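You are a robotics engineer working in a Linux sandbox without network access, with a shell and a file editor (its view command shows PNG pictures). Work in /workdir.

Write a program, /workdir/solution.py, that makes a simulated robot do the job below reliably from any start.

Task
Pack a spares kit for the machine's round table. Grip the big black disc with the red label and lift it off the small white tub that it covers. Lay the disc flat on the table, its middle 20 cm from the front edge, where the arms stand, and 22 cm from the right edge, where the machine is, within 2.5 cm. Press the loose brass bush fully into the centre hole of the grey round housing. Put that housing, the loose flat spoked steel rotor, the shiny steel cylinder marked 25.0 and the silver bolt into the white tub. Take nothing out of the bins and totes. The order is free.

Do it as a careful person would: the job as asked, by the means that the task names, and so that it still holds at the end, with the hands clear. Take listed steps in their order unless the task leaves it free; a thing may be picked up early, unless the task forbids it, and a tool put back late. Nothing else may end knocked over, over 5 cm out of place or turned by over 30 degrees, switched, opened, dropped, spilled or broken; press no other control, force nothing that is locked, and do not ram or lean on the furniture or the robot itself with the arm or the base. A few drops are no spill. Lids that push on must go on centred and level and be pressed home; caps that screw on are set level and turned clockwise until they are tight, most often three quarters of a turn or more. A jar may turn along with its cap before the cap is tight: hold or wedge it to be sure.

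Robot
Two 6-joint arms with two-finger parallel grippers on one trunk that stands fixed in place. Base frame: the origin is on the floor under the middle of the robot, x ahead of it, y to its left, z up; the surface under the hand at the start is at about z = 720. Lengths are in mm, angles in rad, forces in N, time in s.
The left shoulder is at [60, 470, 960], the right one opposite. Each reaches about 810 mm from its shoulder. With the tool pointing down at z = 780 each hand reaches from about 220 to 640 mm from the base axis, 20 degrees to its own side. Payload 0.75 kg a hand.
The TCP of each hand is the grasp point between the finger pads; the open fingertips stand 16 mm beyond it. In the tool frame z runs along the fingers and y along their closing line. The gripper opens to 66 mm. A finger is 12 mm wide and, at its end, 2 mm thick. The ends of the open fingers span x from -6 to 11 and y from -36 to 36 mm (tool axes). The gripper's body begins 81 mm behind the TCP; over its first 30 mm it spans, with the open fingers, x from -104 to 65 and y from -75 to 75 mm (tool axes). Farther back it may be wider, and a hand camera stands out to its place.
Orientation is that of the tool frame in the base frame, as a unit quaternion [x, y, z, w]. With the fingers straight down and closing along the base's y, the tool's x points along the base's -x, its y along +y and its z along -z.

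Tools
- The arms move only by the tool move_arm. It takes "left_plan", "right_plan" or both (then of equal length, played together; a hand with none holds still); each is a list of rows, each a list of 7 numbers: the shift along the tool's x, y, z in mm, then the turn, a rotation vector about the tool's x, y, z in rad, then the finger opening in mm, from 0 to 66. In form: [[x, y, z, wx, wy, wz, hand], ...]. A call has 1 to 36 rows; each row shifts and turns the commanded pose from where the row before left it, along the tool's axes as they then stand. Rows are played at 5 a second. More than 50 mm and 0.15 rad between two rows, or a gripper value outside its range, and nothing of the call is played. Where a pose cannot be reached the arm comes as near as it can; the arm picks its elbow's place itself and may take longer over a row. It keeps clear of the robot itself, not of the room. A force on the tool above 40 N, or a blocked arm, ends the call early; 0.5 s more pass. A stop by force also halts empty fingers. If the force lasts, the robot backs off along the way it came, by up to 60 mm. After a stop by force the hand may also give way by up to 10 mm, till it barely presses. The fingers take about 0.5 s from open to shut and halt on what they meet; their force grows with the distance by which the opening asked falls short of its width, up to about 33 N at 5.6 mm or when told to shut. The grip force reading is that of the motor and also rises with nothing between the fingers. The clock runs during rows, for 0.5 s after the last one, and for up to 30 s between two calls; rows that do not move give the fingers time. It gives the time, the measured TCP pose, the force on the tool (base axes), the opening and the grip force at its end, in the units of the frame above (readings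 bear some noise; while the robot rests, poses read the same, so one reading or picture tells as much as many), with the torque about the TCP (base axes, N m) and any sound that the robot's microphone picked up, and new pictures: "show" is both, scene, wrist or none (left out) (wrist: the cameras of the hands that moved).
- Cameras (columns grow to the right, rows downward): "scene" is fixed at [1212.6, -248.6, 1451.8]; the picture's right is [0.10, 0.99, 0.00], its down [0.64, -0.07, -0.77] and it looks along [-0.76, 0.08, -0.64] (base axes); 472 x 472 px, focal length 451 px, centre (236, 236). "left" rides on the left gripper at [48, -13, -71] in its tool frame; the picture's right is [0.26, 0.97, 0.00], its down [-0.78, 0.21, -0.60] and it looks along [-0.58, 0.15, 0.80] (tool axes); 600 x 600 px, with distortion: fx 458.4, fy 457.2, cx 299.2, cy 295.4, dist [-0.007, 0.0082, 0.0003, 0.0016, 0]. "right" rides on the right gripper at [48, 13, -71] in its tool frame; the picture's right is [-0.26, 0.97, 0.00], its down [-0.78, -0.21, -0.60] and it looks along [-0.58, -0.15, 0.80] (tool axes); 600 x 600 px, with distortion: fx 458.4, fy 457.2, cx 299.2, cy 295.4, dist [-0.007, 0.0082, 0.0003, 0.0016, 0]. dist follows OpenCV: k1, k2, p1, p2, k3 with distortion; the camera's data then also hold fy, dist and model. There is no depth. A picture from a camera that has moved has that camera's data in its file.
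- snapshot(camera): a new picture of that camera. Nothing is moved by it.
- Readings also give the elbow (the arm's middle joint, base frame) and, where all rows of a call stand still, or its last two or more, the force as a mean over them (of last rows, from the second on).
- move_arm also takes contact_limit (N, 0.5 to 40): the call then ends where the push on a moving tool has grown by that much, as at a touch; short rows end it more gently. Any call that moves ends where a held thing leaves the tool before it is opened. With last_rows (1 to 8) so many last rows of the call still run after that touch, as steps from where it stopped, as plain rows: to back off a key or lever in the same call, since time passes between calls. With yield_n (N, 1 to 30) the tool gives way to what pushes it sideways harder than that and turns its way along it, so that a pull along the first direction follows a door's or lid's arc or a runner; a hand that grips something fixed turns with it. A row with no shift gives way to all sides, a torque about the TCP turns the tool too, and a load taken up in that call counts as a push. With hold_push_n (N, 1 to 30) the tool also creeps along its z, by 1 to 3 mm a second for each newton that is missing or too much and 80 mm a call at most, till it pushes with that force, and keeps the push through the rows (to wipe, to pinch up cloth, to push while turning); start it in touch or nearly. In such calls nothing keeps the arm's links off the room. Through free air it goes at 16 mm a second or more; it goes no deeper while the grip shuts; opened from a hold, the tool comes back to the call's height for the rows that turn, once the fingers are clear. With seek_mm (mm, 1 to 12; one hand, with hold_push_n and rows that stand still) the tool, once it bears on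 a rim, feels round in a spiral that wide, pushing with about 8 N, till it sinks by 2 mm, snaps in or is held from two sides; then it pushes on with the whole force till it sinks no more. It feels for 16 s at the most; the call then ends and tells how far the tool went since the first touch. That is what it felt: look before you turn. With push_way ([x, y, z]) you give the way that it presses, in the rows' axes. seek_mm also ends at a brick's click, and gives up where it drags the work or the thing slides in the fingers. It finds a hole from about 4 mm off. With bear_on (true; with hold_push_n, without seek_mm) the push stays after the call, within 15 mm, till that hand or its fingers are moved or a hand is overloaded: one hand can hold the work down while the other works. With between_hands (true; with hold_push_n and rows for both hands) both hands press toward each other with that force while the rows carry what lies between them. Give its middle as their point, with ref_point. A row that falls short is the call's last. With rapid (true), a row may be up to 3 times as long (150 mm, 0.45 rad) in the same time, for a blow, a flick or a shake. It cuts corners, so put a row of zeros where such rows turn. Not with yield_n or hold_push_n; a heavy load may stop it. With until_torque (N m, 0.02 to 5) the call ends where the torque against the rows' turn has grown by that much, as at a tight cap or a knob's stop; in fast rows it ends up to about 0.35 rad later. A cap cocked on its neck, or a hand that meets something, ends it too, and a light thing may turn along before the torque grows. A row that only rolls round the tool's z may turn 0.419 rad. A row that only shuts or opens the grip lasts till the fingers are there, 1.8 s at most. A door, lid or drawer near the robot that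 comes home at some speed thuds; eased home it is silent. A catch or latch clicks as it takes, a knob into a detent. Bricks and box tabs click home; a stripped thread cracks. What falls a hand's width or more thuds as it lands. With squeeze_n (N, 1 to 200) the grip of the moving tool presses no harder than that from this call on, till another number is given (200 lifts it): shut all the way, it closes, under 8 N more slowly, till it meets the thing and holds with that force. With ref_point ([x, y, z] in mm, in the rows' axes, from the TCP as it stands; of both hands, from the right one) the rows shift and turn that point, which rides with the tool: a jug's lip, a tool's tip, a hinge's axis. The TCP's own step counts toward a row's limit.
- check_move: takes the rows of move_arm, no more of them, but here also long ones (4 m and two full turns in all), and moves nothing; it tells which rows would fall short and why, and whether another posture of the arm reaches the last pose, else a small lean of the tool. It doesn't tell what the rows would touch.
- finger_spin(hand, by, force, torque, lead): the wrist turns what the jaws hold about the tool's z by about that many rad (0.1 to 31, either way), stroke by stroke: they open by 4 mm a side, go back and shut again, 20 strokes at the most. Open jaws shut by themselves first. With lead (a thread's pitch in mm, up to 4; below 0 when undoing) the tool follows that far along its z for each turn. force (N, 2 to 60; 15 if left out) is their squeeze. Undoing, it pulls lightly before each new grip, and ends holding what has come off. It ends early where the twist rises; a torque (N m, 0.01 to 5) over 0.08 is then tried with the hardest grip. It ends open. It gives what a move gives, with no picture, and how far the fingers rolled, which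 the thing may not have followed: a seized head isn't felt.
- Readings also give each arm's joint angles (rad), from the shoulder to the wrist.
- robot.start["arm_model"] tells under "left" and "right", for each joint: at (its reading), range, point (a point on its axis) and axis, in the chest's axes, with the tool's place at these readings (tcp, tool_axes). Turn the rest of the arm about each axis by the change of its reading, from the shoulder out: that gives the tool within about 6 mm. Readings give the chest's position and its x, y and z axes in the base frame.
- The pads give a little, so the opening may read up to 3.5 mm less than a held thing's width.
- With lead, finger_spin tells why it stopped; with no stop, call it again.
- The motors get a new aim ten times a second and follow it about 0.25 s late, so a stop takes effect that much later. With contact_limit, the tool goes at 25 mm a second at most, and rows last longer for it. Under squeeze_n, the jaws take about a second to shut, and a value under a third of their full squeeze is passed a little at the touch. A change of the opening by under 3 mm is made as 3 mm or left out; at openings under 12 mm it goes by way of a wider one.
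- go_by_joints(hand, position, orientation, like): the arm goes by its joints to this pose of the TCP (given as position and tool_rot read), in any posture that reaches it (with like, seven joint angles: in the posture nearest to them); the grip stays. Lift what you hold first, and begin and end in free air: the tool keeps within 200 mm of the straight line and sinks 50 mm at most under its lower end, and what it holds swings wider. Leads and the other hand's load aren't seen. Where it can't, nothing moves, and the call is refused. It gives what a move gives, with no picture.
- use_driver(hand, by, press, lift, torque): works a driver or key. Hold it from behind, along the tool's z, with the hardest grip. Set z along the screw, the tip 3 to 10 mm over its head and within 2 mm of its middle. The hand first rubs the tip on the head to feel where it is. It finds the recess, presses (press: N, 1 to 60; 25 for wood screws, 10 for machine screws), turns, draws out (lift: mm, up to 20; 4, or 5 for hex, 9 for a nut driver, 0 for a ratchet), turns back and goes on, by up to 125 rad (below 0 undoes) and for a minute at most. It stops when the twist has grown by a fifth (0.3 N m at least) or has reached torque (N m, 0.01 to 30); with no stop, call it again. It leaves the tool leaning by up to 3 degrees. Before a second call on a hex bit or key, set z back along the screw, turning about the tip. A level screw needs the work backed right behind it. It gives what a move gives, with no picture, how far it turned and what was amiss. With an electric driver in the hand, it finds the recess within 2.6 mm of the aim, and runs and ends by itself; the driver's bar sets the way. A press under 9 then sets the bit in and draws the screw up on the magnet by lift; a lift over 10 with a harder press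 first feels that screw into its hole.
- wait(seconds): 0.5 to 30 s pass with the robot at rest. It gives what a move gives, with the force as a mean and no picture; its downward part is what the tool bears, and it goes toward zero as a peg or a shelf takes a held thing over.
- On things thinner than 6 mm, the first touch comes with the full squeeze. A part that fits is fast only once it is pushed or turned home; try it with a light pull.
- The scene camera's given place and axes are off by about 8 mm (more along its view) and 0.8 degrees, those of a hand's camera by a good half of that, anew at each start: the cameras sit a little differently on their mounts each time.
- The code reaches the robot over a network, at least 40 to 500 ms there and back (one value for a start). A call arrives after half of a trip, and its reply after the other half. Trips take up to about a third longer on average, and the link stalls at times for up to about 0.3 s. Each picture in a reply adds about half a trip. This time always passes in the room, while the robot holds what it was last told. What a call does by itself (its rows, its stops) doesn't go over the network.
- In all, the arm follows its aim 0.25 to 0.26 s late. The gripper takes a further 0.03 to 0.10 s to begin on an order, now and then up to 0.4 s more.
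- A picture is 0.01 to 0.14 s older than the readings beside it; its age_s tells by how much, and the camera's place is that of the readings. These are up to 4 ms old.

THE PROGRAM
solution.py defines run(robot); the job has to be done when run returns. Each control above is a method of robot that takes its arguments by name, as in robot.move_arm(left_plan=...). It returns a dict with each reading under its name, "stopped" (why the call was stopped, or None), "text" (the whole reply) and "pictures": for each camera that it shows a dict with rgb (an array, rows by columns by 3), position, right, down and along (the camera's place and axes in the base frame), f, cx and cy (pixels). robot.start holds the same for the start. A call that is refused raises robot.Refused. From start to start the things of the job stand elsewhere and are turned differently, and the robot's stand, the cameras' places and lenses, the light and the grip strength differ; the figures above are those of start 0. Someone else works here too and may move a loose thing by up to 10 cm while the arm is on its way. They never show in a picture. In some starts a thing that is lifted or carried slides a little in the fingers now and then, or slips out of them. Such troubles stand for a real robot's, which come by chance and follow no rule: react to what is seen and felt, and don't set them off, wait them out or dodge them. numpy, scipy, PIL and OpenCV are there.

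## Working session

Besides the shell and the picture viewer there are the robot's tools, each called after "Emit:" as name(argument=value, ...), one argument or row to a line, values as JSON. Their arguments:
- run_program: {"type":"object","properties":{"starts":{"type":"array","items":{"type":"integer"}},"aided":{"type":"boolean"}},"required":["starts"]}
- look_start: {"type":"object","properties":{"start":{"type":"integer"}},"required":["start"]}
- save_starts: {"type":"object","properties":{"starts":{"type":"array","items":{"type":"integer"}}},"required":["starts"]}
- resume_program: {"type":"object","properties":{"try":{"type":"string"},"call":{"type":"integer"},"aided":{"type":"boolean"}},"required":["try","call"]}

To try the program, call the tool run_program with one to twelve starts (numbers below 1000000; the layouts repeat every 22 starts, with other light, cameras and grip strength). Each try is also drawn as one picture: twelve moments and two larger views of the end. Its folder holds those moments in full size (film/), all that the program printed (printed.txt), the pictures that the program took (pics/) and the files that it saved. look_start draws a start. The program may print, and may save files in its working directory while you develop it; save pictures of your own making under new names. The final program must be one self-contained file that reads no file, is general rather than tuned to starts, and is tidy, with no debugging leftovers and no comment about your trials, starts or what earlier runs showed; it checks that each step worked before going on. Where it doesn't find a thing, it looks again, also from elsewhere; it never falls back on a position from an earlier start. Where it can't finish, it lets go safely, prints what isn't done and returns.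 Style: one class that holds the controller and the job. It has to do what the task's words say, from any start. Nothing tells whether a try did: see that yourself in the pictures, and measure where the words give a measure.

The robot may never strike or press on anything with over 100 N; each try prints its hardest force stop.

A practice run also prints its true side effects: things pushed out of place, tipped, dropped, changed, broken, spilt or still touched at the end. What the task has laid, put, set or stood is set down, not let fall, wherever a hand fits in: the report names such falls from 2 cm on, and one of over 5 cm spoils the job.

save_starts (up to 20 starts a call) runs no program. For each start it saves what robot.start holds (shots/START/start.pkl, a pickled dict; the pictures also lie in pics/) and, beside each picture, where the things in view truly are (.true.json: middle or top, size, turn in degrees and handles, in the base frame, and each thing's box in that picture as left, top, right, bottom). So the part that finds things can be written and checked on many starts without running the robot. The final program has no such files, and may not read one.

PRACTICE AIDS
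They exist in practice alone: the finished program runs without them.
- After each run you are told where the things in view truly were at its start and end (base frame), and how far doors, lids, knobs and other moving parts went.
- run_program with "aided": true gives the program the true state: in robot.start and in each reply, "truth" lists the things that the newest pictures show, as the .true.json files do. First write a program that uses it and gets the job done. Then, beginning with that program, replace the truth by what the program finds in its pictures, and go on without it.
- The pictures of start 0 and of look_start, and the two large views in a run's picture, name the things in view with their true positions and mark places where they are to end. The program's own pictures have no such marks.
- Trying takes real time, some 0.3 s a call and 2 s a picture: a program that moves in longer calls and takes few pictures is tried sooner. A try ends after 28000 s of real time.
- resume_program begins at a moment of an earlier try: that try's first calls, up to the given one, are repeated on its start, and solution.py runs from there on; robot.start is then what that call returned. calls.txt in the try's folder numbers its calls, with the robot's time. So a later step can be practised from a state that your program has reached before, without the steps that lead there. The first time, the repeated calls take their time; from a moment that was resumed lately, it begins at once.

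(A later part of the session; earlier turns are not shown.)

```bash
cd /workdir; cat src/g_planning.py
```

```text
    # ------------------------------------------------------------ planning

    def obstacles(self, *but):
        """All that is in the way, but for these things and what is in a hand."""
        but += tuple(arm.held.kind for arm in self.arms.values() if arm.held)
        return np.vstack([self.fixtures] + [columns_of(t) for kind, t in self.things.items() if kind not in but])

    def easiest(self, options, gap, columns, margin=1.5):
        """The best of these poses by reach and by room round the hand, or None if none will do."""
        hand, best = hand_points(gap), None
        for option in options:
            option.cost += strain(option.arm, option.p - 200 * option.rot[:, 2])
        for option in sorted(options, key=lambda o: o.cost):
            if option.cost >= (best.cost if best else np.inf):
                break
            points = hand @ option.rot.T + option.p
            room = clearance(points, columns)
            near = self.clutter[beside(option.p[None], self.clutter)[0] < 70]
            option.cost += (max(14 - min(room, max(clearance(points, near), 0)), 0) / 5) ** 2
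            if room > margin and (best is None or option.cost < best.cost) and self.reaches(option):
                best = option
        return best

    def reaches(self, option):
        arm, yaw = option.arm, tool_yaw(option.rot)
        ahead = bearing(option.p - arm.shoulder)
        guess = np.array([ahead, 0.5, 1.3, 0.0, 1.3, ahead - yaw])
        return abs(yaw) < 2.9 and true_joints(arm, option.p, option.rot, guess) is not None

    def stance(self, arm, thing, lean, gap, columns=None, rots=None):
        """The best pose in which an arm has a thing between its fingers, leaning by so much."""
        ahead = bearing(thing.base - arm.shoulder)
        if rots is None and thing.kind == "bolt":
            rots = [tool_down(thing.yaw + flip, lean, roll) for flip in (0, np.pi) for roll in (0, -0.12, 0.12, -0.24, 0.24)]
        elif rots is None:
            rots = [tool_down(ahead + aside, lean) for aside in TURNS]
        options = [Record(arm=arm, p=grip_place(thing, rot), rot=rot, lean=lean,
                          cost=(wrap(tool_yaw(rot) - ahead) / 1.5) ** 2 + (rot[2, 1] / 0.15) ** 2) for rot in rots]
        return self.easiest(options, gap, self.obstacles(thing.kind) if columns is None else columns)

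    def plan_grip(self, kind, onward):
        """The best grip on a thing from which onward(arm, lean) has a pose as well, or None."""
        best = None
        for arm in self.arms.values():
            for lean in LEANS:
                grip = self.stance(arm, self.things[kind], lean, GRIPS[kind].opening)
                if grip and (best is None or grip.cost + (lean / 0.26) ** 2 < best.cost):
                    grip.draw = self.plan_draw(grip, kind)
                    after = grip.draw and onward(arm, lean)
                    if after:
                        grip.cost += (lean / 0.26) ** 2 + grip.draw.cost + after.cost
                        best = grip if best is None or grip.cost < best.cost else best
        return best

    def plan_draw(self, grip, kind):
        """The best way to slide a gripped thing toward the arm until it is light enough to lift, or None."""
        thing, best = self.things[kind], None
        covers, inward = thing.level > TABLE, bearing(grip.arm.shoulder - thing.base)
        others = {other: columns_of(t) for other, t in self.things.items()
                  if other != kind and not (covers and other == "tub")}

        def touches(path, columns):
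            room = beside(path, columns).min(1)
            return room.min() < min(SHAPES[kind].radius + 6, room[0] - 2)

        for aside in np.arange(-6, 7) * 0.15:
            shifts = np.arange(0, 180, 10.0)[:, None] * heading(inward + aside)
            heavy = sum(burden(grip.arm, kind, grip.p + shift, grip.rot) > 1 for shift in shifts)
            path = thing.base + shifts[:heavy + 1]
            blockers = [other for other, columns in others.items() if touches(path, columns)]
            draw = Record(path=path, blockers=blockers, cost=heavy / 4 + 3 * len(blockers) + aside ** 2 * bool(heavy))
            if heavy == 0:
                return draw
            if (heavy < len(shifts) and not touches(path, np.vstack([self.fixtures, self.clutter]))
                    and (span(path[-1], self.goal) > 170 if covers else not blockers)
                    and (best is None or draw.cost < best.cost)):
                best = draw
        return best

    def free_places(self, kind, room):
        """Places on the table with so much room round them, and how crowded each is."""
        places = np.stack([*np.mgrid[270:720:15.0, -420:420:15.0].reshape(2, -1), np.full(30 * 56, TABLE)], -1)
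        taken = np.vstack([self.obstacles(kind), self.clutter, [*self.goal[:2], SHAPES["disc"].radius, 0]]
                          + [self.lane] * (kind != "tub"))
        spare = np.minimum(beside(places, taken).min(1), self.inside(places)) - room
        return places[spare > 0], (np.maximum(30 - spare[spare > 0], 0) / 20) ** 2

    def plan_stopover(self, arm, lean, kind, takers):
        """The best pose to set a thing down at a place where one of the takers reaches it upright."""
        thing = self.things[kind]
        places, costs = self.free_places(kind, SHAPES[kind].radius + 14)

        def strains(arm, lean):
            ahead = (places - arm.shoulder) * [1, 1, 0]
            ahead /= np.linalg.norm(ahead, axis=1, keepdims=True)
            return strain(arm, places + 30 * UP + 200 * (np.cos(lean) * UP - np.sin(lean) * ahead))

        costs = costs + strains(arm, lean) + np.min([strains(taker, 0.05) for taker in takers], 0)
        costs += np.linalg.norm(places - thing.base, axis=1) / 150
        for k in np.argsort(costs)[:10]:
            there = set_at(thing, places[k])
            pose = np.isfinite(costs[k]) and self.stance(arm, there, lean, GRIPS[kind].opening)
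            if pose and burden(arm, kind, pose.p, pose.rot) < 1 and any(
                    self.stance(taker, there, small, GRIPS[kind].opening) for taker in takers for small in LEANS[:3]):
                pose.cost, pose.base = pose.cost + costs[k], places[k]
                return pose
        return None

    def plan_packing(self, arm, lean, kind, tub):
        """The best pose to set a thing at its place in a tub that stands so."""
        if abs(lean) > (2 * TUB_LEAN if kind == "bolt" else TUB_LEAN):
            return None
        along, across, height = LAYOUT[kind]
        side = np.sign(wrap(bearing(tub.base - arm.shoulder) - tub.yaw))
        base = tub.base + along * heading(tub.yaw) + side * across * heading(tub.yaw + np.pi / 2) + height * UP
        lean, roll = np.clip(lean, -TUB_LEAN, TUB_LEAN), BOLT_ROLL * side * (kind == "bolt")
        pose = self.stance(arm, Record(kind=kind, base=base, yaw=tub.yaw), lean, GRIPS[kind].width + 6,
                           self.obstacles("tub", kind),
                           [tool_down(tub.yaw, lean, roll), tool_down(tub.yaw + np.pi, lean, -roll)])
        if pose is None or burden(arm, kind, pose.p, pose.rot) > 1.02:
            return None
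        pose.base = base
        return pose

    def plan_insertion(self, arm, lean):
        """The best pose in which the bush is seated in the housing."""
        if not 0 <= lean <= PRESS_LEAN:
            return None
        seated = set_at(self.things["bush"], self.things["housing"].base + SEAT * UP)
        return self.stance(arm, seated, lean, GRIPS["bush"].opening, self.obstacles("bush", "housing"))

    def packers(self, tub):
        """The arms that can fill a tub that stands so."""
        return [arm for arm in self.arms.values()
                if all(self.plan_packing(arm, LEANS[2], kind, tub) for kind in LAYOUT if kind not in self.packed)]

    def plan_pinch(self, tub, there):
        """The best poses in which a hand pinches one wall of the tub, where it is and at another place."""
        best, columns = None, self.obstacles("tub")
        for arm, quarter, side, lean in product(self.arms.values(), np.arange(4) * np.pi / 2, (-1, 1), LEANS[:7]):
            poses = [self.stance(arm, set_at(t, t.base + TUB_WALL * heading(t.yaw + quarter + side * np.pi / 2)), lean,
                                 GRIPS["tub"].opening, columns, [tool_down(t.yaw + quarter, lean)]) for t in (tub, there)]
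            if all(poses):
                poses[0].cost += poses[1].cost + (lean / 0.4) ** 2
                if best is None or poses[0].cost < best[0].cost:
                    best = poses
        return best
```

```bash
cd /workdir; cat src/h_job.py
```

```text
    # ------------------------------------------------------------ handling

    def holder(self, kind):
        return next((arm for arm in self.arms.values() if arm.held and arm.held.kind == kind), None)

    def close_in(self, grip, kind):
        """Brings the open fingers before a thing, aiming anew by sight. False if it has been moved."""
        arm, rot, planned = grip.arm, grip.rot, self.things[kind]

        def stays():
            thing = self.things[kind]
            return span(planned.base, thing.base) < 15 and (kind != "bolt" or abs(wrap(thing.yaw - planned.yaw)) < 0.2)

        def view_before(distance):
            self.travel(arm, grip_place(self.things[kind], rot) - distance * rot[:, 2], rot)
            return self.take_view(arm)

        self.set_opening(arm, GRIPS[kind].opening)
        if kind != "disc" and not self.spot(kind, view_before(75.0 if kind == "bolt" else 90.0), 130.0):
            self.find(kind)
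        if stays() and kind != "bolt" and not self.confirm(kind, view_before(70.0 if kind == "disc" else headroom(kind, rot))):
            self.find(kind)
        self.set_opening(arm, GRIPS[kind].opening)
        return stays()

    def lower(self, arm, p, rot):
        """Goes slowly to a pose among things, and fails if something is in the way."""
        self.move(arm, (p, rot), step=12.0, free=False)
        if span(arm.p, p) > 2 or not -3 < arm.p[2] - p[2] < 1.5:
            self.move(arm, (p, rot), free=False)
        if np.linalg.norm(arm.p - p) > 4.5:
            raise Setback(f"something is in the way of the {arm.hand} hand")

    def shut_on(self, arm, thing, lean):
        self.set_opening(arm, 0.0)
        self.play(arm, [arm.command] * 2)
        offset = (thing.base - arm.p) @ arm.rot
        if thing.kind != "tub":
            offset[1] = 0.0
        arm.held = Record(kind=thing.kind, lean=lean, offset=offset, axis=heading(thing.yaw) @ arm.rot,
                          corners=(corners_of(thing) - arm.p) @ arm.rot, borne=False, lifted=False)
        self.check_hold(arm)

    def check_hold(self, arm):
        if not grips(arm):
            raise Setback(f"the {arm.held.kind} is not between the fingers")

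    def forget_hold(self, arm):
        """Takes it that the held thing now stands below where it was in the hand."""
        held, arm.held = arm.held, None
        base = at_height(arm.p + arm.rot @ held.offset, 0)
        covers = held.kind == "disc" and span(base, self.things["tub"].base) < 30
        self.things[held.kind] = set_at(self.things[held.kind], base + covers * COVER_HEIGHT * UP,
                                        bearing(arm.rot @ held.axis))

    def take(self, kind, onward):
        """Picks a thing up with a grip that suits what comes next, and returns the arm."""
        if self.holder(kind):
            return self.holder(kind)
        for _ in range(5):
            grip = self.plan_grip(kind, onward)
            if grip is None:
                raise Setback(f"no hand gets at the {kind}")
            self.log('grip', kind, grip.arm.hand, 'lean', np.degrees(grip.lean), 'yaw', np.degrees(tool_yaw(grip.rot)), 'cost', grip.cost, 'draw', grip.draw.path[-1] - grip.draw.path[0], grip.draw.blockers)
            if self.things[kind].level > TABLE:
                self.lane = np.c_[grip.draw.path[:, :2], np.tile([SHAPES[kind].radius + 6, 0], (len(grip.draw.path), 1))]
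            if grip.draw.blockers:
                self.stop_over(grip.draw.blockers[0], self.arms.values())
            elif self.close_in(grip, kind):
                break
        else:
            raise Setback(f"the {kind} doesn't keep its place")
        arm, rot, thing = grip.arm, grip.rot, self.things[kind]
        p = grip_place(thing, rot)
        before = p - headroom(kind, rot) * rot[:, 2]
        if np.linalg.norm(arm.p - before) > 25:
            self.travel(arm, before - 15 * rot[:, 2], rot)
        self.settle(arm, before, rot)
        self.lower(arm, p, rot)
        self.shut_on(arm, thing, grip.lean)
        self.lift(arm, grip.draw.path[-1] - grip.draw.path[0])
        return arm

    def lift(self, arm, shift):
        """Slides the gripped thing by shift, and lifts it there. The disc draws the tub along."""
        thing, p, rot = self.things[arm.held.kind], arm.p + shift, arm.rot
        if thing.level > TABLE:
            tub = self.things.get("tub", Record(kind="tub", yaw=0.0))
            self.tub_home = at_height(thing.base, 0) if self.tub_home is None else self.tub_home
            self.things["tub"] = set_at(tub, at_height(thing.base + shift, 0))
        if shift.any():
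            self.move(arm, (p, rot), step=8.0, free=False)
        arm.held.borne = True
        for _ in range(2):
            if not arm.held.lifted:
                self.move(arm, (p + 14 * UP, rot), step=10.0)
                arm.held.lifted = arm.p[2] > p[2] + 6
        self.check_hold(arm)
        if not arm.held.lifted:
            raise Setback(f"the {thing.kind} doesn't come up")

    def put_down(self, arm, base, rot, hover=20.0, opening=None):
        """Sets the held thing down with its foot at base, lets go and draws the fingers clear."""
        p = base - rot @ arm.held.offset
        self.travel(arm, p + hover * UP, rot)
        self.settle(arm, p + hover * UP, rot, 2.0)
        self.check_hold(arm)
        self.move(arm, (p - 2 * UP, rot), step=12.0, free=False)
        self.check_hold(arm)
        if arm.p[2] - p[2] > 12:
            raise Setback(f"the {arm.held.kind} has met something on its way down")
        self.let_go(arm, opening or GRIPS[arm.held.kind].opening, hover + 25)

    def let_go(self, arm, opening, rise):
        self.forget_hold(arm)
        self.play(arm, [led_pose(arm, arm.q, 0)])
        self.set_opening(arm, opening)
        self.move(arm, (arm.p + rise * UP, arm.rot), step=15.0, free=False)

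    def stop_over(self, kind, takers):
        """Sets a thing down at a free place where one of these arms reaches it easily."""
        arm = self.take(kind, lambda arm, lean: self.plan_stopover(arm, lean, kind, takers))
        pose = self.plan_stopover(arm, arm.held.lean, kind, takers)
        if pose is None:
            raise Setback(f"there is no room for the {kind}")
        self.log('stopover', kind, pose.base)
        self.put_down(arm, pose.base, pose.rot)

    def move_tub(self, base, yaw):
        """Takes the tub by a wall to another place: it is lifted while it is empty, and slid after that."""
        tub = self.things["tub"]
        poses = self.plan_pinch(tub, set_at(tub, base, yaw))
        if poses is None:
            raise Setback("no hand gets at the tub")
        here, there = poses
        arm = here.arm
        self.log('pinch', arm.hand, np.degrees(here.lean), np.degrees(tool_yaw(here.rot)), tub.base, '->', base)
        self.set_opening(arm, GRIPS["tub"].opening)
        self.travel(arm, here.p + 45 * UP, here.rot)
        if not self.confirm("tub", self.take_view(arm)):
            self.find("tub")
            raise Setback("the tub has been moved")
        p = here.p + self.things["tub"].base - tub.base
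        self.settle(arm, p + 25 * UP, here.rot)
        self.lower(arm, p, here.rot)
        self.shut_on(arm, self.things["tub"], here.lean)
        if self.packed:
            self.move(arm, (there.p, there.rot), step=8.0, free=False)
            self.let_go(arm, GRIPS["tub"].opening, 45.0)
        else:
            arm.held.borne = arm.held.lifted = True
            self.put_down(arm, base, there.rot)
        self.find("tub")

    # ------------------------------------------------------------ the job

    def lay_disc(self):
        """Lifts the disc off the tub and lays it at its place."""
        there = set_at(self.things["disc"], self.goal)

        def onward(arm, lean):
            return self.stance(arm, there, lean, GRIPS["disc"].opening)

        if not self.holder("disc"):
            for kind in [kind for kind in self.things if kind not in ("disc", "tub")]:
                if self.holder(kind) or beside(self.goal[None], columns_of(self.things[kind])).min() < SHAPES["disc"].radius + 10:
                    self.stop_over(kind, self.arms.values())
        if self.holder("disc") or span(self.things["disc"].base, self.goal) > 12:
            arm = self.take("disc", onward)
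            self.put_down(arm, self.goal, onward(arm, arm.held.lean).rot)
        self.find("disc")
        if span(self.things["disc"].base, self.goal) > 12:
            raise Setback("the disc lies off its place")
        self.find("tub")

    def see_bush(self, arm):
        """Sees where the held bush and the housing truly are: the bush's foot from the housing's."""
        view = self.take_view(arm)
        self.check_hold(arm)
        bush = trace(view, "bush", arm.p + arm.rot @ arm.held.offset, 0.0, 9.0)
        self.log_seen("bush", bush, view)
        if bush:
            self.log('offset', arm.held.offset, (bush.base - arm.p) @ arm.rot)
            arm.held.offset = (bush.base - arm.p) @ arm.rot
        bush = set_at(self.things["bush"], arm.p + arm.rot @ arm.held.offset)
        view.load = [(corners_of(bush) - arm.p) @ arm.rot]
        self.place_view(view)
        if not self.confirm("housing", view):
            self.move(arm, (arm.p + 25 * UP, arm.rot), step=15.0, free=False)
            self.find("housing")
            raise Setback("the housing has been moved")
        return arm.p + arm.rot @ arm.held.offset - self.things["housing"].base

    def enter_bush(self):
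        """Takes the bush and pushes it into the hole as far as the fingers let it."""
        for kind in ("bush", "housing"):
            if kind not in self.things:
                self.find(kind)
        for _ in range(2):
            if not self.holder("bush") and not self.plan_grip("bush", self.plan_insertion):
                takers = [arm for arm in self.arms.values()
                          if self.stance(arm, self.things["bush"], LEANS[2], GRIPS["bush"].opening)]
                self.stop_over("housing" if takers else "bush", takers or self.arms.values())
        arm = self.take("bush", self.plan_insertion)
        pose = self.plan_insertion(arm, arm.held.lean)

        def over_seat(height):
            return self.things["housing"].base + (SEAT + height) * UP - pose.rot @ arm.held.offset, pose.rot

        if pose:
            self.travel(arm, *over_seat(45))
            self.see_bush(arm)
        for _ in range(4 if pose else 0):
            self.move(arm, over_seat(16), step=12.0)
            self.see_bush(arm)
            self.move(arm, over_seat(5), step=3.0, free=False)
            self.press(arm, 16.0)
            rel = self.see_bush(arm); self.log('rel', rel)
            if rel[2] < SEAT + 2.8 and np.hypot(*rel[:2]) < 2.5:
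                self.let_go(arm, GRIPS["bush"].width + 5, 14.0)
                del self.things["bush"]
                self.things["bushed housing"] = Record(**{**vars(self.things.pop("housing")), "kind": "bushed housing"})
                return
        self.stop_over("bush", self.arms.values())
        raise Setback("the bush doesn't enter the hole")

    def press_bush(self):
        """Presses the bush home with the fingertips, and sees whether its flange lies on the housing."""
        kind = "bushed housing"
        if kind not in self.things:
            self.enter_bush()
        thing = self.things[kind]
        arm = min(self.arms.values(), key=lambda arm: span(arm.p, thing.base))
        rot = arm.rot
        self.set_opening(arm, 12.0)
        for force in (25.0, 31.0):
            p = self.things[kind].base + (SEAT + SHAPES["bush"].top) * UP - rot @ (TIP + [3, 0, 0])
            self.move(arm, (p + 10 * UP, rot), (p, rot), step=5.0, free=False)
            self.press(arm, force)
            self.log('top press', arm.p - p)
            self.move(arm, (p + 25 * UP, rot), step=15.0, free=False)
            self.set_opening(arm, OPEN)
            view = self.take_view(arm)
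            proud = flange_gap(view, self.things[kind].base)
            self.log('proud', proud, self.robot.truth.get('bush'))
            if proud is not None and proud < 1.2:
                return
            self.set_opening(arm, 12.0)
        raise Setback("the bush is not home")

    def ready_tub(self):
        """Draws the tub nearer if no arm reaches all over its floor."""
        tub = self.things["tub"]
        if self.packers(tub):
            return
        places, costs = self.free_places("tub", 88)
        costs += np.linalg.norm(places - tub.base, axis=1) / 30
        costs += np.min([strain(arm, places + 215 * UP) for arm in self.arms.values()], 0)
        for base in places[np.argsort(costs)[:20]]:
            if self.packers(set_at(tub, base)) and self.plan_pinch(tub, set_at(tub, base)):
                self.move_tub(base, tub.yaw)
                break
        if not self.packers(self.things["tub"]):
            raise Setback("the tub is out of reach")

    def pack(self, kind):
        """Puts a thing into the tub."""
        def onward(arm, lean):
            return self.plan_packing(arm, lean, kind, self.things["tub"])

        if not self.holder(kind):
            self.ready_tub()
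            if kind not in self.things:
                self.find(kind)
            if not self.plan_grip(kind, onward):
                self.stop_over(kind, self.packers(self.things["tub"]))
        arm = self.take(kind, onward)
        pose = onward(arm, arm.held.lean)
        if pose:
            base = at_height(self.things["tub"].base - 28 * heading(tool_yaw(pose.rot)), 75)
            rot = tool_down(tool_yaw(pose.rot), pose.lean)
            self.travel(arm, base - rot @ arm.held.offset, rot)
            if not self.confirm("tub", self.take_view(arm)):
                self.find("tub")
            pose = onward(arm, arm.held.lean)
        if pose is None:
            self.stop_over(kind, self.arms.values())
            raise Setback("the tub has been moved out of reach")
        base = pose.base
        if kind == "bolt":
            base = base + 14 * pose.rot @ arm.held.axis
        self.put_down(arm, base, pose.rot, TABLE + 73 - base[2], GRIPS[kind].width + (12 if kind == "bolt" else 6))
        self.packed[kind] = self.things.pop(kind)
        self.find("tub")
        if np.abs((base - self.things["tub"].base) @ turn(self.things["tub"].yaw * UP))[:2].max() > TUB_WALL:
            self.things[kind] = self.packed.pop(kind)
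            raise Setback(f"the {kind} has come down beside the tub")

    def return_tub(self):
        """Slides the tub back to where it stood."""
        for _ in range(3):
            tub = self.things["tub"]
            if span(tub.base, self.tub_home) < 25:
                return
            self.move_tub(self.tub_home, tub.yaw)
        raise Setback("the tub is not back at its place")

    def recover(self):
        """After a setback: draws the hands up, and looks for what has been lost."""
        for arm in self.arms.values():
            if arm.parked:
                continue
            lost = arm.held.kind if arm.held and not (arm.held.lifted and grips(arm)) else None
            if lost:
                arm.strength *= 0.95 if grips(arm) and lost != "tub" else 1.0
                self.forget_hold(arm)
                self.play(arm, [led_pose(arm, arm.q, 0)])
            if arm.held is None and arm.opening == 0:
                self.set_opening(arm, min(arm.gap + 12, OPEN))
            height = max(arm.p[2], min(arm.p[2] + 50, TABLE + 100))
            self.move(arm, (np.r_[arm.p[:2], height], arm.rot), step=15.0, free=False)
            if lost:
                self.find(lost)

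    def attempt(self, step, *arguments):
        """Whether a step of the job gets done within a few tries."""
        for again in range(3):
            try:
                if again:
                    self.recover()
                step(*arguments)
                return True
            except (Setback, self.robot.Refused) as setback:
                print(f"Setback: {setback}")
                self.log('SETBACK', setback)
        return False
```

```bash
cd /workdir; cat dev/lib.py dev/off.py dev/replay.py dev/vtest2.py tmp/ed.py tmp/t13.py tmp/lay2.py; ls runs | tail -20; ls runs/024_start8 runs/024_start8/pics | head -80
```

```text
import glob,pickle,time
_src=''.join(open(f).read() for f in sorted(glob.glob('/workdir/src/[a-z]_*.py')))
open('/workdir/tmp/all.py','w').write(_src)
exec(compile(_src,'/workdir/tmp/all.py','exec'))
np.set_printoptions(suppress=True,linewidth=220,precision=1)
NAME={'disc':'disc','housing':'tall housing','bushed housing':'tall housing','bush':'brass bush','cylinder':'setting master','rotor':'rotor','bolt':'bolt','tub':'weighing tub'}
class Spy:
    def __init__(s,r): s.r=r; s.start=r.start; s.Refused=r.Refused; s.log=[('start',{},r.start)]; s.truth={}; s.eat(r.start)
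    def eat(s,rep):
        for t in rep.get('truth') or []:
            for k,n in NAME.items():
                if t['name']==n and 'centre' in t and t['centre'][0]<s.truth.get('disc0',[600])[0]+130:
                    if k in s.truth and k in('rotor','bush','housing','bushed housing') and np.linalg.norm(np.subtract(t['centre'],s.truth[k]['centre']))>5 and t['centre'][0]>s.truth.get('disc0',[600])[0]+90: continue
                    s.truth[k]=t
                    if k=='disc': s.truth.setdefault('disc0',t['centre'])
    def __getattr__(s,n):
        def f(**kw):
            rep=getattr(s.r,n)(**kw); s.log.append((n,kw,rep)); s.eat(rep); return rep
        return f
class Dev(KitPacker):
    def __init__(s,robot):
        s.f=open('out.txt','w'); s.views=[]; super().__init__(Spy(robot))
    def log(s,*a): print(f'[{len(s.robot.log)-1}]',*[round(x,2) if isinstance(x,float) else x for x in a],file=s.f,flush=True)
    def log_move(s,arm,goal,q,way):
        s.log('  mv',arm.hand[0],'t',s.reply['t'],'to',goal[0].round(0),'err',(arm.p-goal[0]).round(1),'D %.0f'%np.linalg.norm(arm.p-200*arm.rot[:,2]-arm.shoulder),'F',s.reply[arm.hand+'_contact_force'],'gap',arm.gap,arm.held.kind if arm.held else '',s.reply['text'][s.reply['text'].find('ound'):][:40] if 'ound' in s.reply['text'] else '')
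    def log_seen(s,kind,seen,view):
        tr=s.robot.truth.get(kind); tr=(tr['centre'],tr['foot_top_z'][0],tr['yaw'],tr['tilt']) if tr else None
        s.views.append(dict(i=len(s.robot.log)-1,kind=kind,seen=seen and {k:v for k,v in vars(seen).items() if k!='mark'},p=view.p,rot=view.rot,gap=view.gap,load=view.load,hand=view.arm.hand,cp=view.arm.camera_p,cr=view.arm.camera_rot))
        s.log('  see',kind,*((seen.base,'yaw %.0f fit %.2f view %.2f'%(np.degrees(seen.yaw),seen.fit,seen.in_view)) if seen else ('NONE',)),'truth',tr)
    def report(s):
        for k,t in s.things.items():
            tr=s.robot.truth.get(k)
            s.log('   ',k,t.base,'truth err',(t.base[:2]-tr['centre'][:2]) if tr else None)
        for h,a in s.arms.items(): s.log('   ',h,np.degrees(a.errors[:6]),a.errors[6:9],np.degrees(a.errors[9:]))
    def save(s): pickle.dump(s.robot.log,open('log.pkl','wb')); pickle.dump(s.views,open('views.pkl','wb'))
def resume(robot,d,call):
    L=pickle.load(open(f'/workdir/runs/{d}/log.pkl','rb')); now=robot.start
    class W:
        start=L[0][2]; Refused=robot.Refused
        def __getattr__(s,n): return getattr(robot,n)
    J=Dev(W()); J.take_readings(now)
    for h,a in J.arms.items():
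        for n,kw,r in L[1:call+1]:
            if n=='go_by_joints' and kw['hand']==h: a.command=np.array(kw['position']),Rotation.from_quat(kw['orientation']).as_matrix()
            for row in kw.get(h+'_plan') or []:
                p,rot=a.command; a.command=p+rot@row[:3],rot@turn(row[3:6]); a.opening=row[6]
            if r['stopped'] and kw.get(h+'_plan'): a.command=read_pose(r,h)
    return J
class Hybrid:
    """Replays a run's first calls from its log, then goes on with the real robot."""
    def __init__(s,robot,d,n):
        s.r=robot; s.L=pickle.load(open(f'/workdir/runs/{d}/log.pkl','rb'))[:n+1]; s.start=s.L[0][2]; s.i=0; s.Refused=robot.Refused; s.off=0
    def __getattr__(s,name):
        def f(**kw):
            s.i+=1
            if s.i>=len(s.L): return getattr(s.r,name)(**kw)
            n,k,r=s.L[s.i]; assert n==name,(s.i,n,name)
            for h in HANDS:
                if h+'_plan' in kw:
                    d=np.abs(np.sum(kw[h+'_plan'],0)-np.sum(k[h+'_plan'],0))[:3].max()
                    if d>0.2: print('REPLAY DIFFERS',s.i,round(d,2))
            return r
        return f
import sys; sys.path.insert(0,'/workdir/dev')
from lib import *
class Fake:
    Refused=Exception
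    def __init__(s,start): s.start=start
    def snapshot(s,camera): return s.next
def load(d):
    L=pickle.load(open(f'/workdir/runs/{d}/log.pkl','rb')); F=Fake(L[0][2]); J=Dev.__new__(Dev); J.f=sys.stdout; KitPacker.__init__(J,Spy(F)); V=[]
    for i,(n,kw,r) in enumerate(L):
        J.robot.eat(r)
        if n=='snapshot':
            if kw['camera']!='scene':
                F.next=r; v=J.take_view(J.arms[kw['camera']]); v.i=i; v.rgb=r['pictures'][kw['camera']]['rgb']; v.truth=dict(J.robot.truth); V.append(v)
        else: J.take_readings(r)
    return J,V,L
def crop(v,uv,r,pts=None,label='',n=240):
    k=n/(2*r); M=np.array([[k,0,n/2-k*uv[0]],[0,k,n/2-k*uv[1]]]); im=cv2.warpAffine(v.rgb,M,(n,n),flags=cv2.INTER_CUBIC)
    if pts is not None:
        for u in project(v,pts): cv2.circle(im,tuple(int(round(x)) for x in M@[*u,1]),0,(255,0,0))
    cv2.putText(im,label,(2,12),0,.4,(255,255,0)); return im
def show(v,s,label='',n=240):
    pts=outline(s.kind,s.base,s.yaw,v.p)[0] if s.kind!='bolt' else s.base+7*UP+np.array([[x,y,0] for x in range(-29,30,2) for y in ((-9,9) if x<-21 else (-5,5))])@turn(s.yaw*UP).T
    return crop(v,project(v,s.base+SHAPES[s.kind].top*.7*UP),(SHAPES[s.kind].radius*1.25+6)*s.scale,pts,label+' %.2f'%s.fit,n)
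def sheet(ims,f='/workdir/tmp/a.png',cols=6):
    ims=ims+[np.zeros_like(ims[0])]*(-len(ims)%cols); cv2.imwrite(f,np.vstack([np.hstack(ims[i:i+cols]) for i in range(0,len(ims),cols)])[...,::-1])
import sys; sys.path.insert(0,'/workdir/dev')
from off import *
def survey(d,quiet=True):
    L=pickle.load(open(f'/workdir/runs/{d}/log.pkl','rb')); F=Fake(L[0][2]); J=Dev.__new__(Dev); J.f=open('/dev/null','w') if quiet else sys.stdout; J.views=[]; KitPacker.__init__(J,Spy(F))
    def gen():
        for i,(n,kw,r) in enumerate(L):
            J.robot.eat(r)
            if n=='snapshot':
                if kw['camera']!='scene':
                    F.next=r; v=J.take_view(J.arms[kw['camera']]); v.i=i; v.rgb=r['pictures'][kw['camera']]['rgb']; v.truth=dict(J.robot.truth); yield v
            else: J.take_readings(r)
    G=gen(); V=[]
    def vf(*a): V.append(next(G)); return V[-1]
    J.view_from=vf; J.regain_command=lambda a:None
    J.survey(); return J,V,G,L
def later(d):
    J,V,G,L=survey(d); out={}
    for v in G: out[v.i]=v
    return J,out
def residuals(J,v):
    out=[]
    J.place_view(v)
    for k,s in v.sightings.items():
        p=v.p+v.rot@s.sight; t=v.truth.get(k)
        if t: 
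            w=p-v.p; flat=v.p+w*(s.height-v.p[2])/w[2]
            out.append(f"{k[:4]} {(flat[:2]-t['centre'][:2]).round(1)} dz {p[2]-s.height:.1f}")
    return f'{v.i} {v.arm.hand[0]} z{v.p[2]:.0f} '+' | '.join(out)
if __name__=='__main__':
    J,V,G,L=survey(sys.argv[1])
    for v in V: print(residuals(J,v))
    for a in J.arms.values(): print(np.degrees(a.errors[:6]),a.errors[6:9],np.degrees(a.errors[9:]),a.camera_p)
    W=[]
    for v in G:
        for k in ('bush','housing','cylinder','rotor','disc','tub'):
            t=v.truth.get(k)
            if t and (k!='tub' or span(t['centre'],v.truth['disc']['centre'])>100) and t['foot_top_z'][0]<(750 if k=='disc' else 721):
                lv=t['foot_top_z'][0]; s=detect(v,k,np.r_[t['centre'][:2],lv],30)
                if s: J.note(v,s,lv,40)
        W.append(v); print(residuals(J,v))
    J.calibrate(); print('recal')
    for v in V+W: print(residuals(J,v))
    for a in J.arms.values(): print(np.degrees(a.errors[:6]),a.errors[6:9],np.degrees(a.errors[9:]))
import sys; sys.path.insert(0,'/workdir/dev')
from off import *
import json,lib
from multiprocessing import Pool
from collections import Counter
cv2.setNumThreads(1)
def rawview(r,h):
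    pic=r['pictures'][h]; v=make_view(pic); p,R=read_pose(r,h); Rc=nearest_rotation([pic['right'],pic['down'],pic['along']])
    v.rot=R.T@Rc; v.p=R.T@(pic['position']-p); gap=r[h+'_finger_gap']; m=fit_mount(v,gap)
    v.p=v.p+m.shift; v.free=unhidden(v,[np.vstack([finger_corners(gap,side,back) for back in (0,62)]) for side in (-1,1)]); v.p=p+R@v.p; v.rot=Rc; v.rgb=pic['rgb']; return v
def dataset():
    for f in sorted(glob.glob('/workdir/runs/007_*/log.pkl')):
        for i,(h,r) in enumerate(pickle.load(open(f,'rb'))):
            if i and r['tag']=='s': yield f.split('/')[-2][9:]+':%d'%i,r,h,r['truth']
    for s in range(40):
        r=pickle.load(open(f'/workdir/shots/{s}/start.pkl','rb'))
        for h in HANDS: yield f's{s}{h[0]}',r,h,json.load(open(f'/workdir/shots/{s}/pics/000_{h}.true.json'))['things']
def one(a):
    tag,r,h,truth=a; v=rawview(r,h); out=[]
    T={t['name']:t for t in truth if 'centre' in t and t['centre'][0]<700}
    for kind in sys.argv[1:]:
        s=detect(v,kind,np.array([450,0.,720]),400,True); t=T.get(NAME[kind]); vis=False
        if t and 'box' in t:
            b=t['box']; vis=min(b)>3 and max(b)<597 and v.free[b[1]:b[3],b[0]:b[2]].mean()>.93
        if s is not None:
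            good=t is not None and span(t['centre'],s.base)<70 and (kind!='bolt' or abs(wrap(s.yaw-np.radians(t['yaw'])))<.3)
            out.append(('ok' if good else 'fp',kind,s.fit,show(v,s,f'{tag} {kind[:4]} {"ok" if good else "FP"}',160)))
        elif vis: out.append(('miss',kind,0,crop(v,np.array([b[0]+b[2],b[1]+b[3]])/2,max(b[2]-b[0],b[3]-b[1])*.8,None,f'{tag} {kind[:4]} miss',160)))
    return out
if __name__=='__main__':
    with Pool(2) as P: O=sum(P.imap(one,dataset()),[])
    print(sorted(Counter(o[:2] for o in O).items()))
    for k in sys.argv[1:]:
        for w in ('ok','fp'): print(k,w,np.sort([o[2] for o in O if o[:2]==(w,k)])[slice(0,14) if w=='ok' else slice(-14,None)])
    sheet([o[3] for o in O if o[0]=='fp'][:20]+[o[3] for o in O if o[0]=='miss'][:20]+[o[3] for o in sorted([o for o in O if o[0]=='ok'],key=lambda o:o[2])][:20],cols=10)
def sub(f,a,b,n=1):
    s=open(f).read(); assert s.count(a)>=1,(f,a); open(f,'w').write(s.replace(a,b,n))
def between(f,a,b,new):
    s=open(f).read(); i=s.index(a); j=s.index(b,i) if b else len(s); open(f,'w').write(s[:i]+new+s[j:])
A,B,C,D,E,F,G,H=['/workdir/src/'+n+'.py' for n in 'a_geometry b_vision c_classify d_room e_control f_seeing g_planning h_job'.split()]
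import sys; sys.path.insert(0,'/workdir/dev')
from off import *
def views(d):
    L=pickle.load(open(f'/workdir/runs/{d}/log.pkl','rb')); W=pickle.load(open(f'/workdir/runs/{d}/views.pkl','rb')); out=[]
    for w in W:
        pic=L[w['i']][2]['pictures'][w['hand']]; v=make_view(pic); v.rgb=pic['rgb']; v.i=w['i']
        v.p,v.rot=w['cp'],w['cr']
        v.free=unhidden(v,[np.vstack([finger_corners(w['gap'],side,back) for back in (0,62)]) for side in (-1,1)]+w['load'])
        v.p,v.rot=w['p'],w['rot']; v.seen=w['seen'] and Record(**w['seen']); v.kind=w['kind']; v.truth=L[w['i']][2].get('truth'); out.append(v)
    return out
if __name__=='__main__':
    ims=[]
    for d in ('018_start8','018_start3'):
        for v in views(d):
            if v.seen: ims.append(show(v,v.seen,f'{v.i} {v.kind}',320)); print(d,v.i,v.kind,v.p,v.seen.base,v.seen.scale)
    sheet(ims,cols=4)
import json,pickle,numpy as np
N={'disc':'disc','housing':'tall housing','bush':'brass bush','cylinder':'setting master','rotor':'rotor','bolt':'bolt','scale':'parts scale'}
def layout(s):
    T={}
    for c in ['scene','left','right']:
        for t in json.load(open(f'/workdir/shots/{s}/pics/000_{c}.true.json'))['things']: T.setdefault(t['name'],t)
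    return {k:T[n] for k,n in N.items() if n in T}
if __name__=='__main__':
  R={'housing':24,'bush':10.5,'cylinder':24,'rotor':27,'bolt':30}
  for s in range(22):
    L=layout(s); d=np.array(L['disc']['centre'][:2]); sh=np.array([60,-470.]); D=np.linalg.norm(d-sh); u=(sh-d)/D
    need=max(D-560,0); out=[]
    for k,r in R.items():
        c=np.array(L[k]['centre'][:2]); cl=min(np.linalg.norm(d+u*t-c) for t in np.linspace(0,need,10))-r
        if cl<125: out.append(f'{k} {cl:.0f}')
    g=lambda k:'%.0f/%.0f'%(np.linalg.norm(np.array(L[k]['centre'][:2])-[60,470]),np.linalg.norm(np.array(L[k]['centre'][:2])-sh))
    print(s,d,'yaw',L['disc']['yaw'],'D %.0f need %.0f'%(D,need),out,'| hous',g('housing'),'bush',g('bush'),'cyl',g('cylinder'),'rot',g('rotor'),'bolt',g('bolt'))
010_start2
011_start0
012_start0
012_start15
012_start2
013_start2
014_start2
015_start2
016_start2
017_start2
018_start3
018_start8
019_start3
019_start8
020_start8
021_start8
022_start8
023_start8
024_start3
024_start8
runs/024_start8:
calls.txt
film
film.png
log.pkl
out.txt
pics
printed.txt
solution.py
views.pkl

runs/024_start8/pics:
000_left.json
000_left.png
000_right.json
000_right.png
000_scene.json
000_scene.png
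006_right.json
006_right.png
009_right.json
009_right.png
011_right.json
011_right.png
014_right.json
014_right.png
016_right.json
016_right.png
020_left.json
020_left.png
023_left.json
023_left.png
026_left.json
026_left.png
029_left.json
029_left.png
035_right.json
035_right.png
055_right.json
055_right.png
058_right.json
058_right.png
063_left.json
063_left.png
065_left.json
065_left.png
074_left.json
074_left.png
076_left.json
076_left.png
081_left.json
081_left.png
092_left.json
092_left.png
095_left.json
095_left.png
097_left.json
097_left.png
100_left.json
100_left.png
102_left.json
102_left.png
106_right.json
106_right.png
108_right.json
108_right.png
110_right.json
110_right.png
113_right.json
113_right.png
118_left.json
118_left.png
120_left.json
120_left.png
122_left.json
122_left.png
125_left.json
125_left.png
128_right.json
128_right.png
```

```bash
cd /workdir; head -60 runs/024_start8/out.txt; cat tmp/mont.py; cd runs/024_start8/pics; python /workdir/tmp/mont.py /workdir/tmp/a.png 4 400 006_right.png 009_right.png 011_right.png 014_right.png 016_right.png 020_left.png 023_left.png 026_left.png 029_left.png 095_left.png 108_right.png 110_right.png
```

```text
[3]   mv l t 6.4 to [ 300.  420. 1000.] err [ 0.2  0.7 -0.3] D 343 F [2.1, 1.7, -2.0] gap 65.9  
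[4]   mv r t 10.3 to [ 333. -442. 1036.] err [ 0.1 -0.4  0.8] D 441 F [-1.6, 0.3, 0.7] gap 65.9  
[6]   mv r t 14.0 to [ 302. -228. 1037.] err [ 0.6  0.1 -0.7] D 481 F [4.4, 2.6, 2.4] gap 65.9  
[8]   mv r t 17.5 to [ 331. -101.  982.] err [-0.1 -0.4 -1.1] D 539 F [2.4, 3.6, -0.2] gap 65.9  
[10]   mv r t 21.8 to [ 479. -263.  962.] err [-0.5 -0.7 -1.8] D 513 F [-0.7, -1.3, -3.6] gap 65.9  
[12]   mv r t 25.9 to [ 439. -328.  886.] err [-0.8  0.1  1.5] D 480 F [-11.0, -2.4, -0.7] gap 65.9  
[13] mount right namespace(shift=array([3.2, 3.9, 0. ]), merit=np.float64(0.95))
[14]   mv r t 33.8 to [ 300. -420. 1000.] err [-0.3  0.2 -0. ] D 343 F [3.3, -0.1, -0.5] gap 65.9  
[15]   mv l t 38.4 to [ 312.   76. 1019.] err [ 0.1 -0.2 -0.6] D 573 F [-3.6, 4.9, -3.8] gap 65.9  
[17]   mv l t 41.9 to [347. 141. 949.] err [ 0.3 -1.  -0.4] D 476 F [3.9, -6.6, -0.7] gap 65.9  
[19]   mv l t 47.9 to [433. 264. 982.] err [-0.5 -0.6 -0.6] D 494 F [6.2, -3.9, 1.2] gap 65.9  
[21]   mv l t 53.0 to [ 314.  309. 1036.] err [ 1.1 -0.4 -1.4] D 451 F [9.8, -5.1, 3.5] gap 65.9  
[22] mount left namespace(shift=array([-1. , -1.9, -1.9]), merit=np.float64(1.0))
[22] edges namespace(point=array([ 231.7, -203.1,  720. ]), normal=array([-1., -0.,  0.])) namespace(point=array([ 382.9, -502.5,  720. ]), normal=array([ 0., -1.,  0.])) goal [ 432.8 -282.3  720. ] back 775.0 clutter 405
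[22]     housing [301.3 -18.8 720. ] truth err [12.3  0.2]
[22]     disc [453.4 -90.1 745. ] truth err [13.4 -0.1]
[22]     cylinder [481.9 109.3 720. ] truth err [12.9  1.3]
[22]     bush [342.2  70.7 720. ] truth err [12.2  0.7]
[22]     rotor [360.3 164.9 720. ] truth err [12.3  0.9]
[22]     left [-0.9  0.1 -1.   0.6 -0.7  1.4] [ 0.6  0.5 -1.4] [-0.2  0.1 -0. ]
[22]     right [ 0.2  0.7 -1.  -0.9 -2.9 -0.9] [-0.6 -0.5  4.1] [-0.1 -0.3 -0. ]
[22] grip disc right lean 5.0 yaw 44.02 cost 0.92 draw [-14.4 -13.9   0. ] []
[24]   mv l t 80.5 to [ 300.  420. 1000.] err [ 0.4 -0.4  2.1] D 345 F [4.5, -1.8, 0.1] gap 65.9  
[25]   mv r t 85.6 to [451. -93. 879.] err [-0.1  1.7 -0.3] D 539 F [11.1, 10.7, 2.2] gap 46.1  
[26]   see disc [453.  -90.2 745. ] yaw -0 fit 1.00 view 0.43 truth ([440.0, -90.0, 773.0], 745.0, -90.0, 0)
[26]       -> [453.3 -90.1 745. ]
[27]   mv r t 87.7 to [453. -91. 845.] err [-0.4 -0.4  0.4] D 536 F [-10.2, -11.0, -3.7] gap 46.1  
[28]   mv r t 89.5 to [454. -90. 830.] err [-1. -0. -1.] D 534 F [-1.4, -2.5, -1.0] gap 46.1  
[29]   mv r t 91.7 to [455. -89. 810.] err [-0.1  0.3  0.3] D 535 F [-0.6, 0.4, -0.1] gap 46.1  
[32]   mv r t 96.4 to [ 440. -102.  810.] err [2.  1.2 0.2] D 515 F [9.8, 9.0, 0.6] gap 22.0 disc 
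[33]   mv r t 98.6 to [ 440. -102.  824.] err [-1.5 -1.9 -8.5] D 517 F [4.6, 4.9, -9.8] gap 22.0 disc 
[34]   mv r t 100.5 to [ 440. -102.  824.] err [-0.3 -0.4 -4.8] D 517 F [-2.1, -1.5, -8.9] gap 22.0 disc 
[35]   mv r t 107.2 to [ 435. -281.  805.] err [ 0.8  0.7 -0.1] D 405 F [7.1, 2.8, -7.2] gap 22.0 disc 
[36]   mv r t 109.5 to [ 435. -281.  783.] err [-0.8  0.1  2.1] D 402 F [-1.2, -1.4, -5.5] gap 22.0 disc 
[39]   mv r t 115.1 to [ 434. -281.  830.] err [0.7 0.2 2.4] D 407 F [-0.6, -1.5, -2.4] gap 46.1  
[41]   mv r t 119.3 to [ 413. -271.  961.] err [-2.2  1.1 -0.4] D 509 F [-3.0, -0.8, -1.7] gap 65.9  
[42]   see disc [ 430.6 -283.7  720.6] yaw -0 fit 1.00 view 0.93 truth ([417.0, -283.0, 748.0], 720.0, -108.0, 0)
[42]       -> [ 430.6 -283.7  720. ]
[43]   mv r t 122.2 to [ 376. -139.  963.] err [-0.6  0.7  0. ] D 510 F [12.3, 10.5, 2.9] gap 65.9  
[44]   see tub [ 439.9 -104.5  719.8] yaw 0 fit 0.99 view 1.00 truth ([425.0, -105.0, 750.0], 720.0, -90.0, 0)
[44]       -> [ 439.5 -104.5  720. ]
[44] grip bush left lean 5.0 yaw -54.74 cost 0.27 draw [0. 0. 0.] []
[46]   mv r t 128.4 to [ 300. -420. 1000.] err [-1.9  0.9  1. ] D 342 F [0.1, 1.0, -1.1] gap 65.9  
[47]   mv l t 133.4 to [339.  75. 835.] err [-1.5  0.7 -0.7] D 471 F [-5.0, 6.5, -2.6] gap 38.2  
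[48]   see bush [343.2  67.8 717. ] yaw 0 fit 1.00 view 1.00 truth ([330.0, 70.0, 726.0], 720.0, -90.0, 0)
[48]       -> [342.6  70.2 719.9]
[49]   mv l t 136.3 to [343.  70. 765.] err [-0.3  1.6 -1.1] D 471 F [2.2, -2.7, -3.3] gap 38.2  
[50]   see bush [342.6  70.4 719.7] yaw 0 fit 0.97 view 1.00 truth ([330.0, 70.0, 726.0], 720.0, -90.0, 0)
[50]       -> [342.5  70.7 720. ]
[51]   mv l t 138.4 to [343.  70. 765.] err [-1.2 -0.2  0.7] D 472 F [5.7, -7.4, -1.3] gap 38.2  
[52]   mv l t 140.5 to [344.  69. 745.] err [-0.5  0.3 -0.9] D 474 F [1.1, -0.6, -1.5] gap 38.2  
[55]   mv l t 145.1 to [343.  69. 758.] err [ 0.   0.3 -1.1] D 472 F [1.0, -1.5, -2.7] gap 19.4 bush 
[56]   mv l t 149.5 to [303. -20. 806.] err [-0.8  0.6 -1.5] D 531 F [2.0, -3.8, -2.0] gap 19.4 bush 
[57]   see bush [301.  -17.7 781.9] yaw -0 fit 0.87 view 0.78 truth ([289.0, -19.0, 787.0], 780.0, -99.0, 1)
[57] offset [ 3.9  0.  24.1] [ 4.4 -0.1 22.7]
[57]   see housing [301.5 -19.1 720.5] yaw -0 fit 0.97 view 0.80 truth ([289.0, -19.0, 735.0], 720.0, 138.0, 0)
[57]       -> [301.4 -19.1 720.1]
[58]   mv l t 152.1 to [303. -21. 776.] err [-0.  -0.2 -1.3] D 531 F [5.9, -14.4, -1.0] gap 19.4 bush 
[59]   see bush [301.6 -19.5 751.5] yaw 0 fit 0.94 view 0.78 truth ([290.0, -20.0, 757.0], 750.0, -99.0, 1)
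[59] offset [ 4.4 -0.1 22.7] [ 4.1 -0.  23. ]
import sys
from PIL import Image, ImageDraw
def mont(files,out,cols=4,size=450):
    n=len(files); rows=(n+cols-1)//cols
    W=Image.new('RGB',(size*cols,size*rows))
    for i,f in enumerate(files):
        im=Image.open(f).convert('RGB').resize((size,size),Image.LANCZOS) ; ImageDraw.Draw(im).text((3,3),f.split('/')[-1][:-4],fill=(255,255,0))
        W.paste(im,(size*(i%cols),size*(i//cols)))
    W.save(out)
if __name__=='__main__':
    mont(sys.argv[4:],sys.argv[1],int(sys.argv[2]),int(sys.argv[3]))
```

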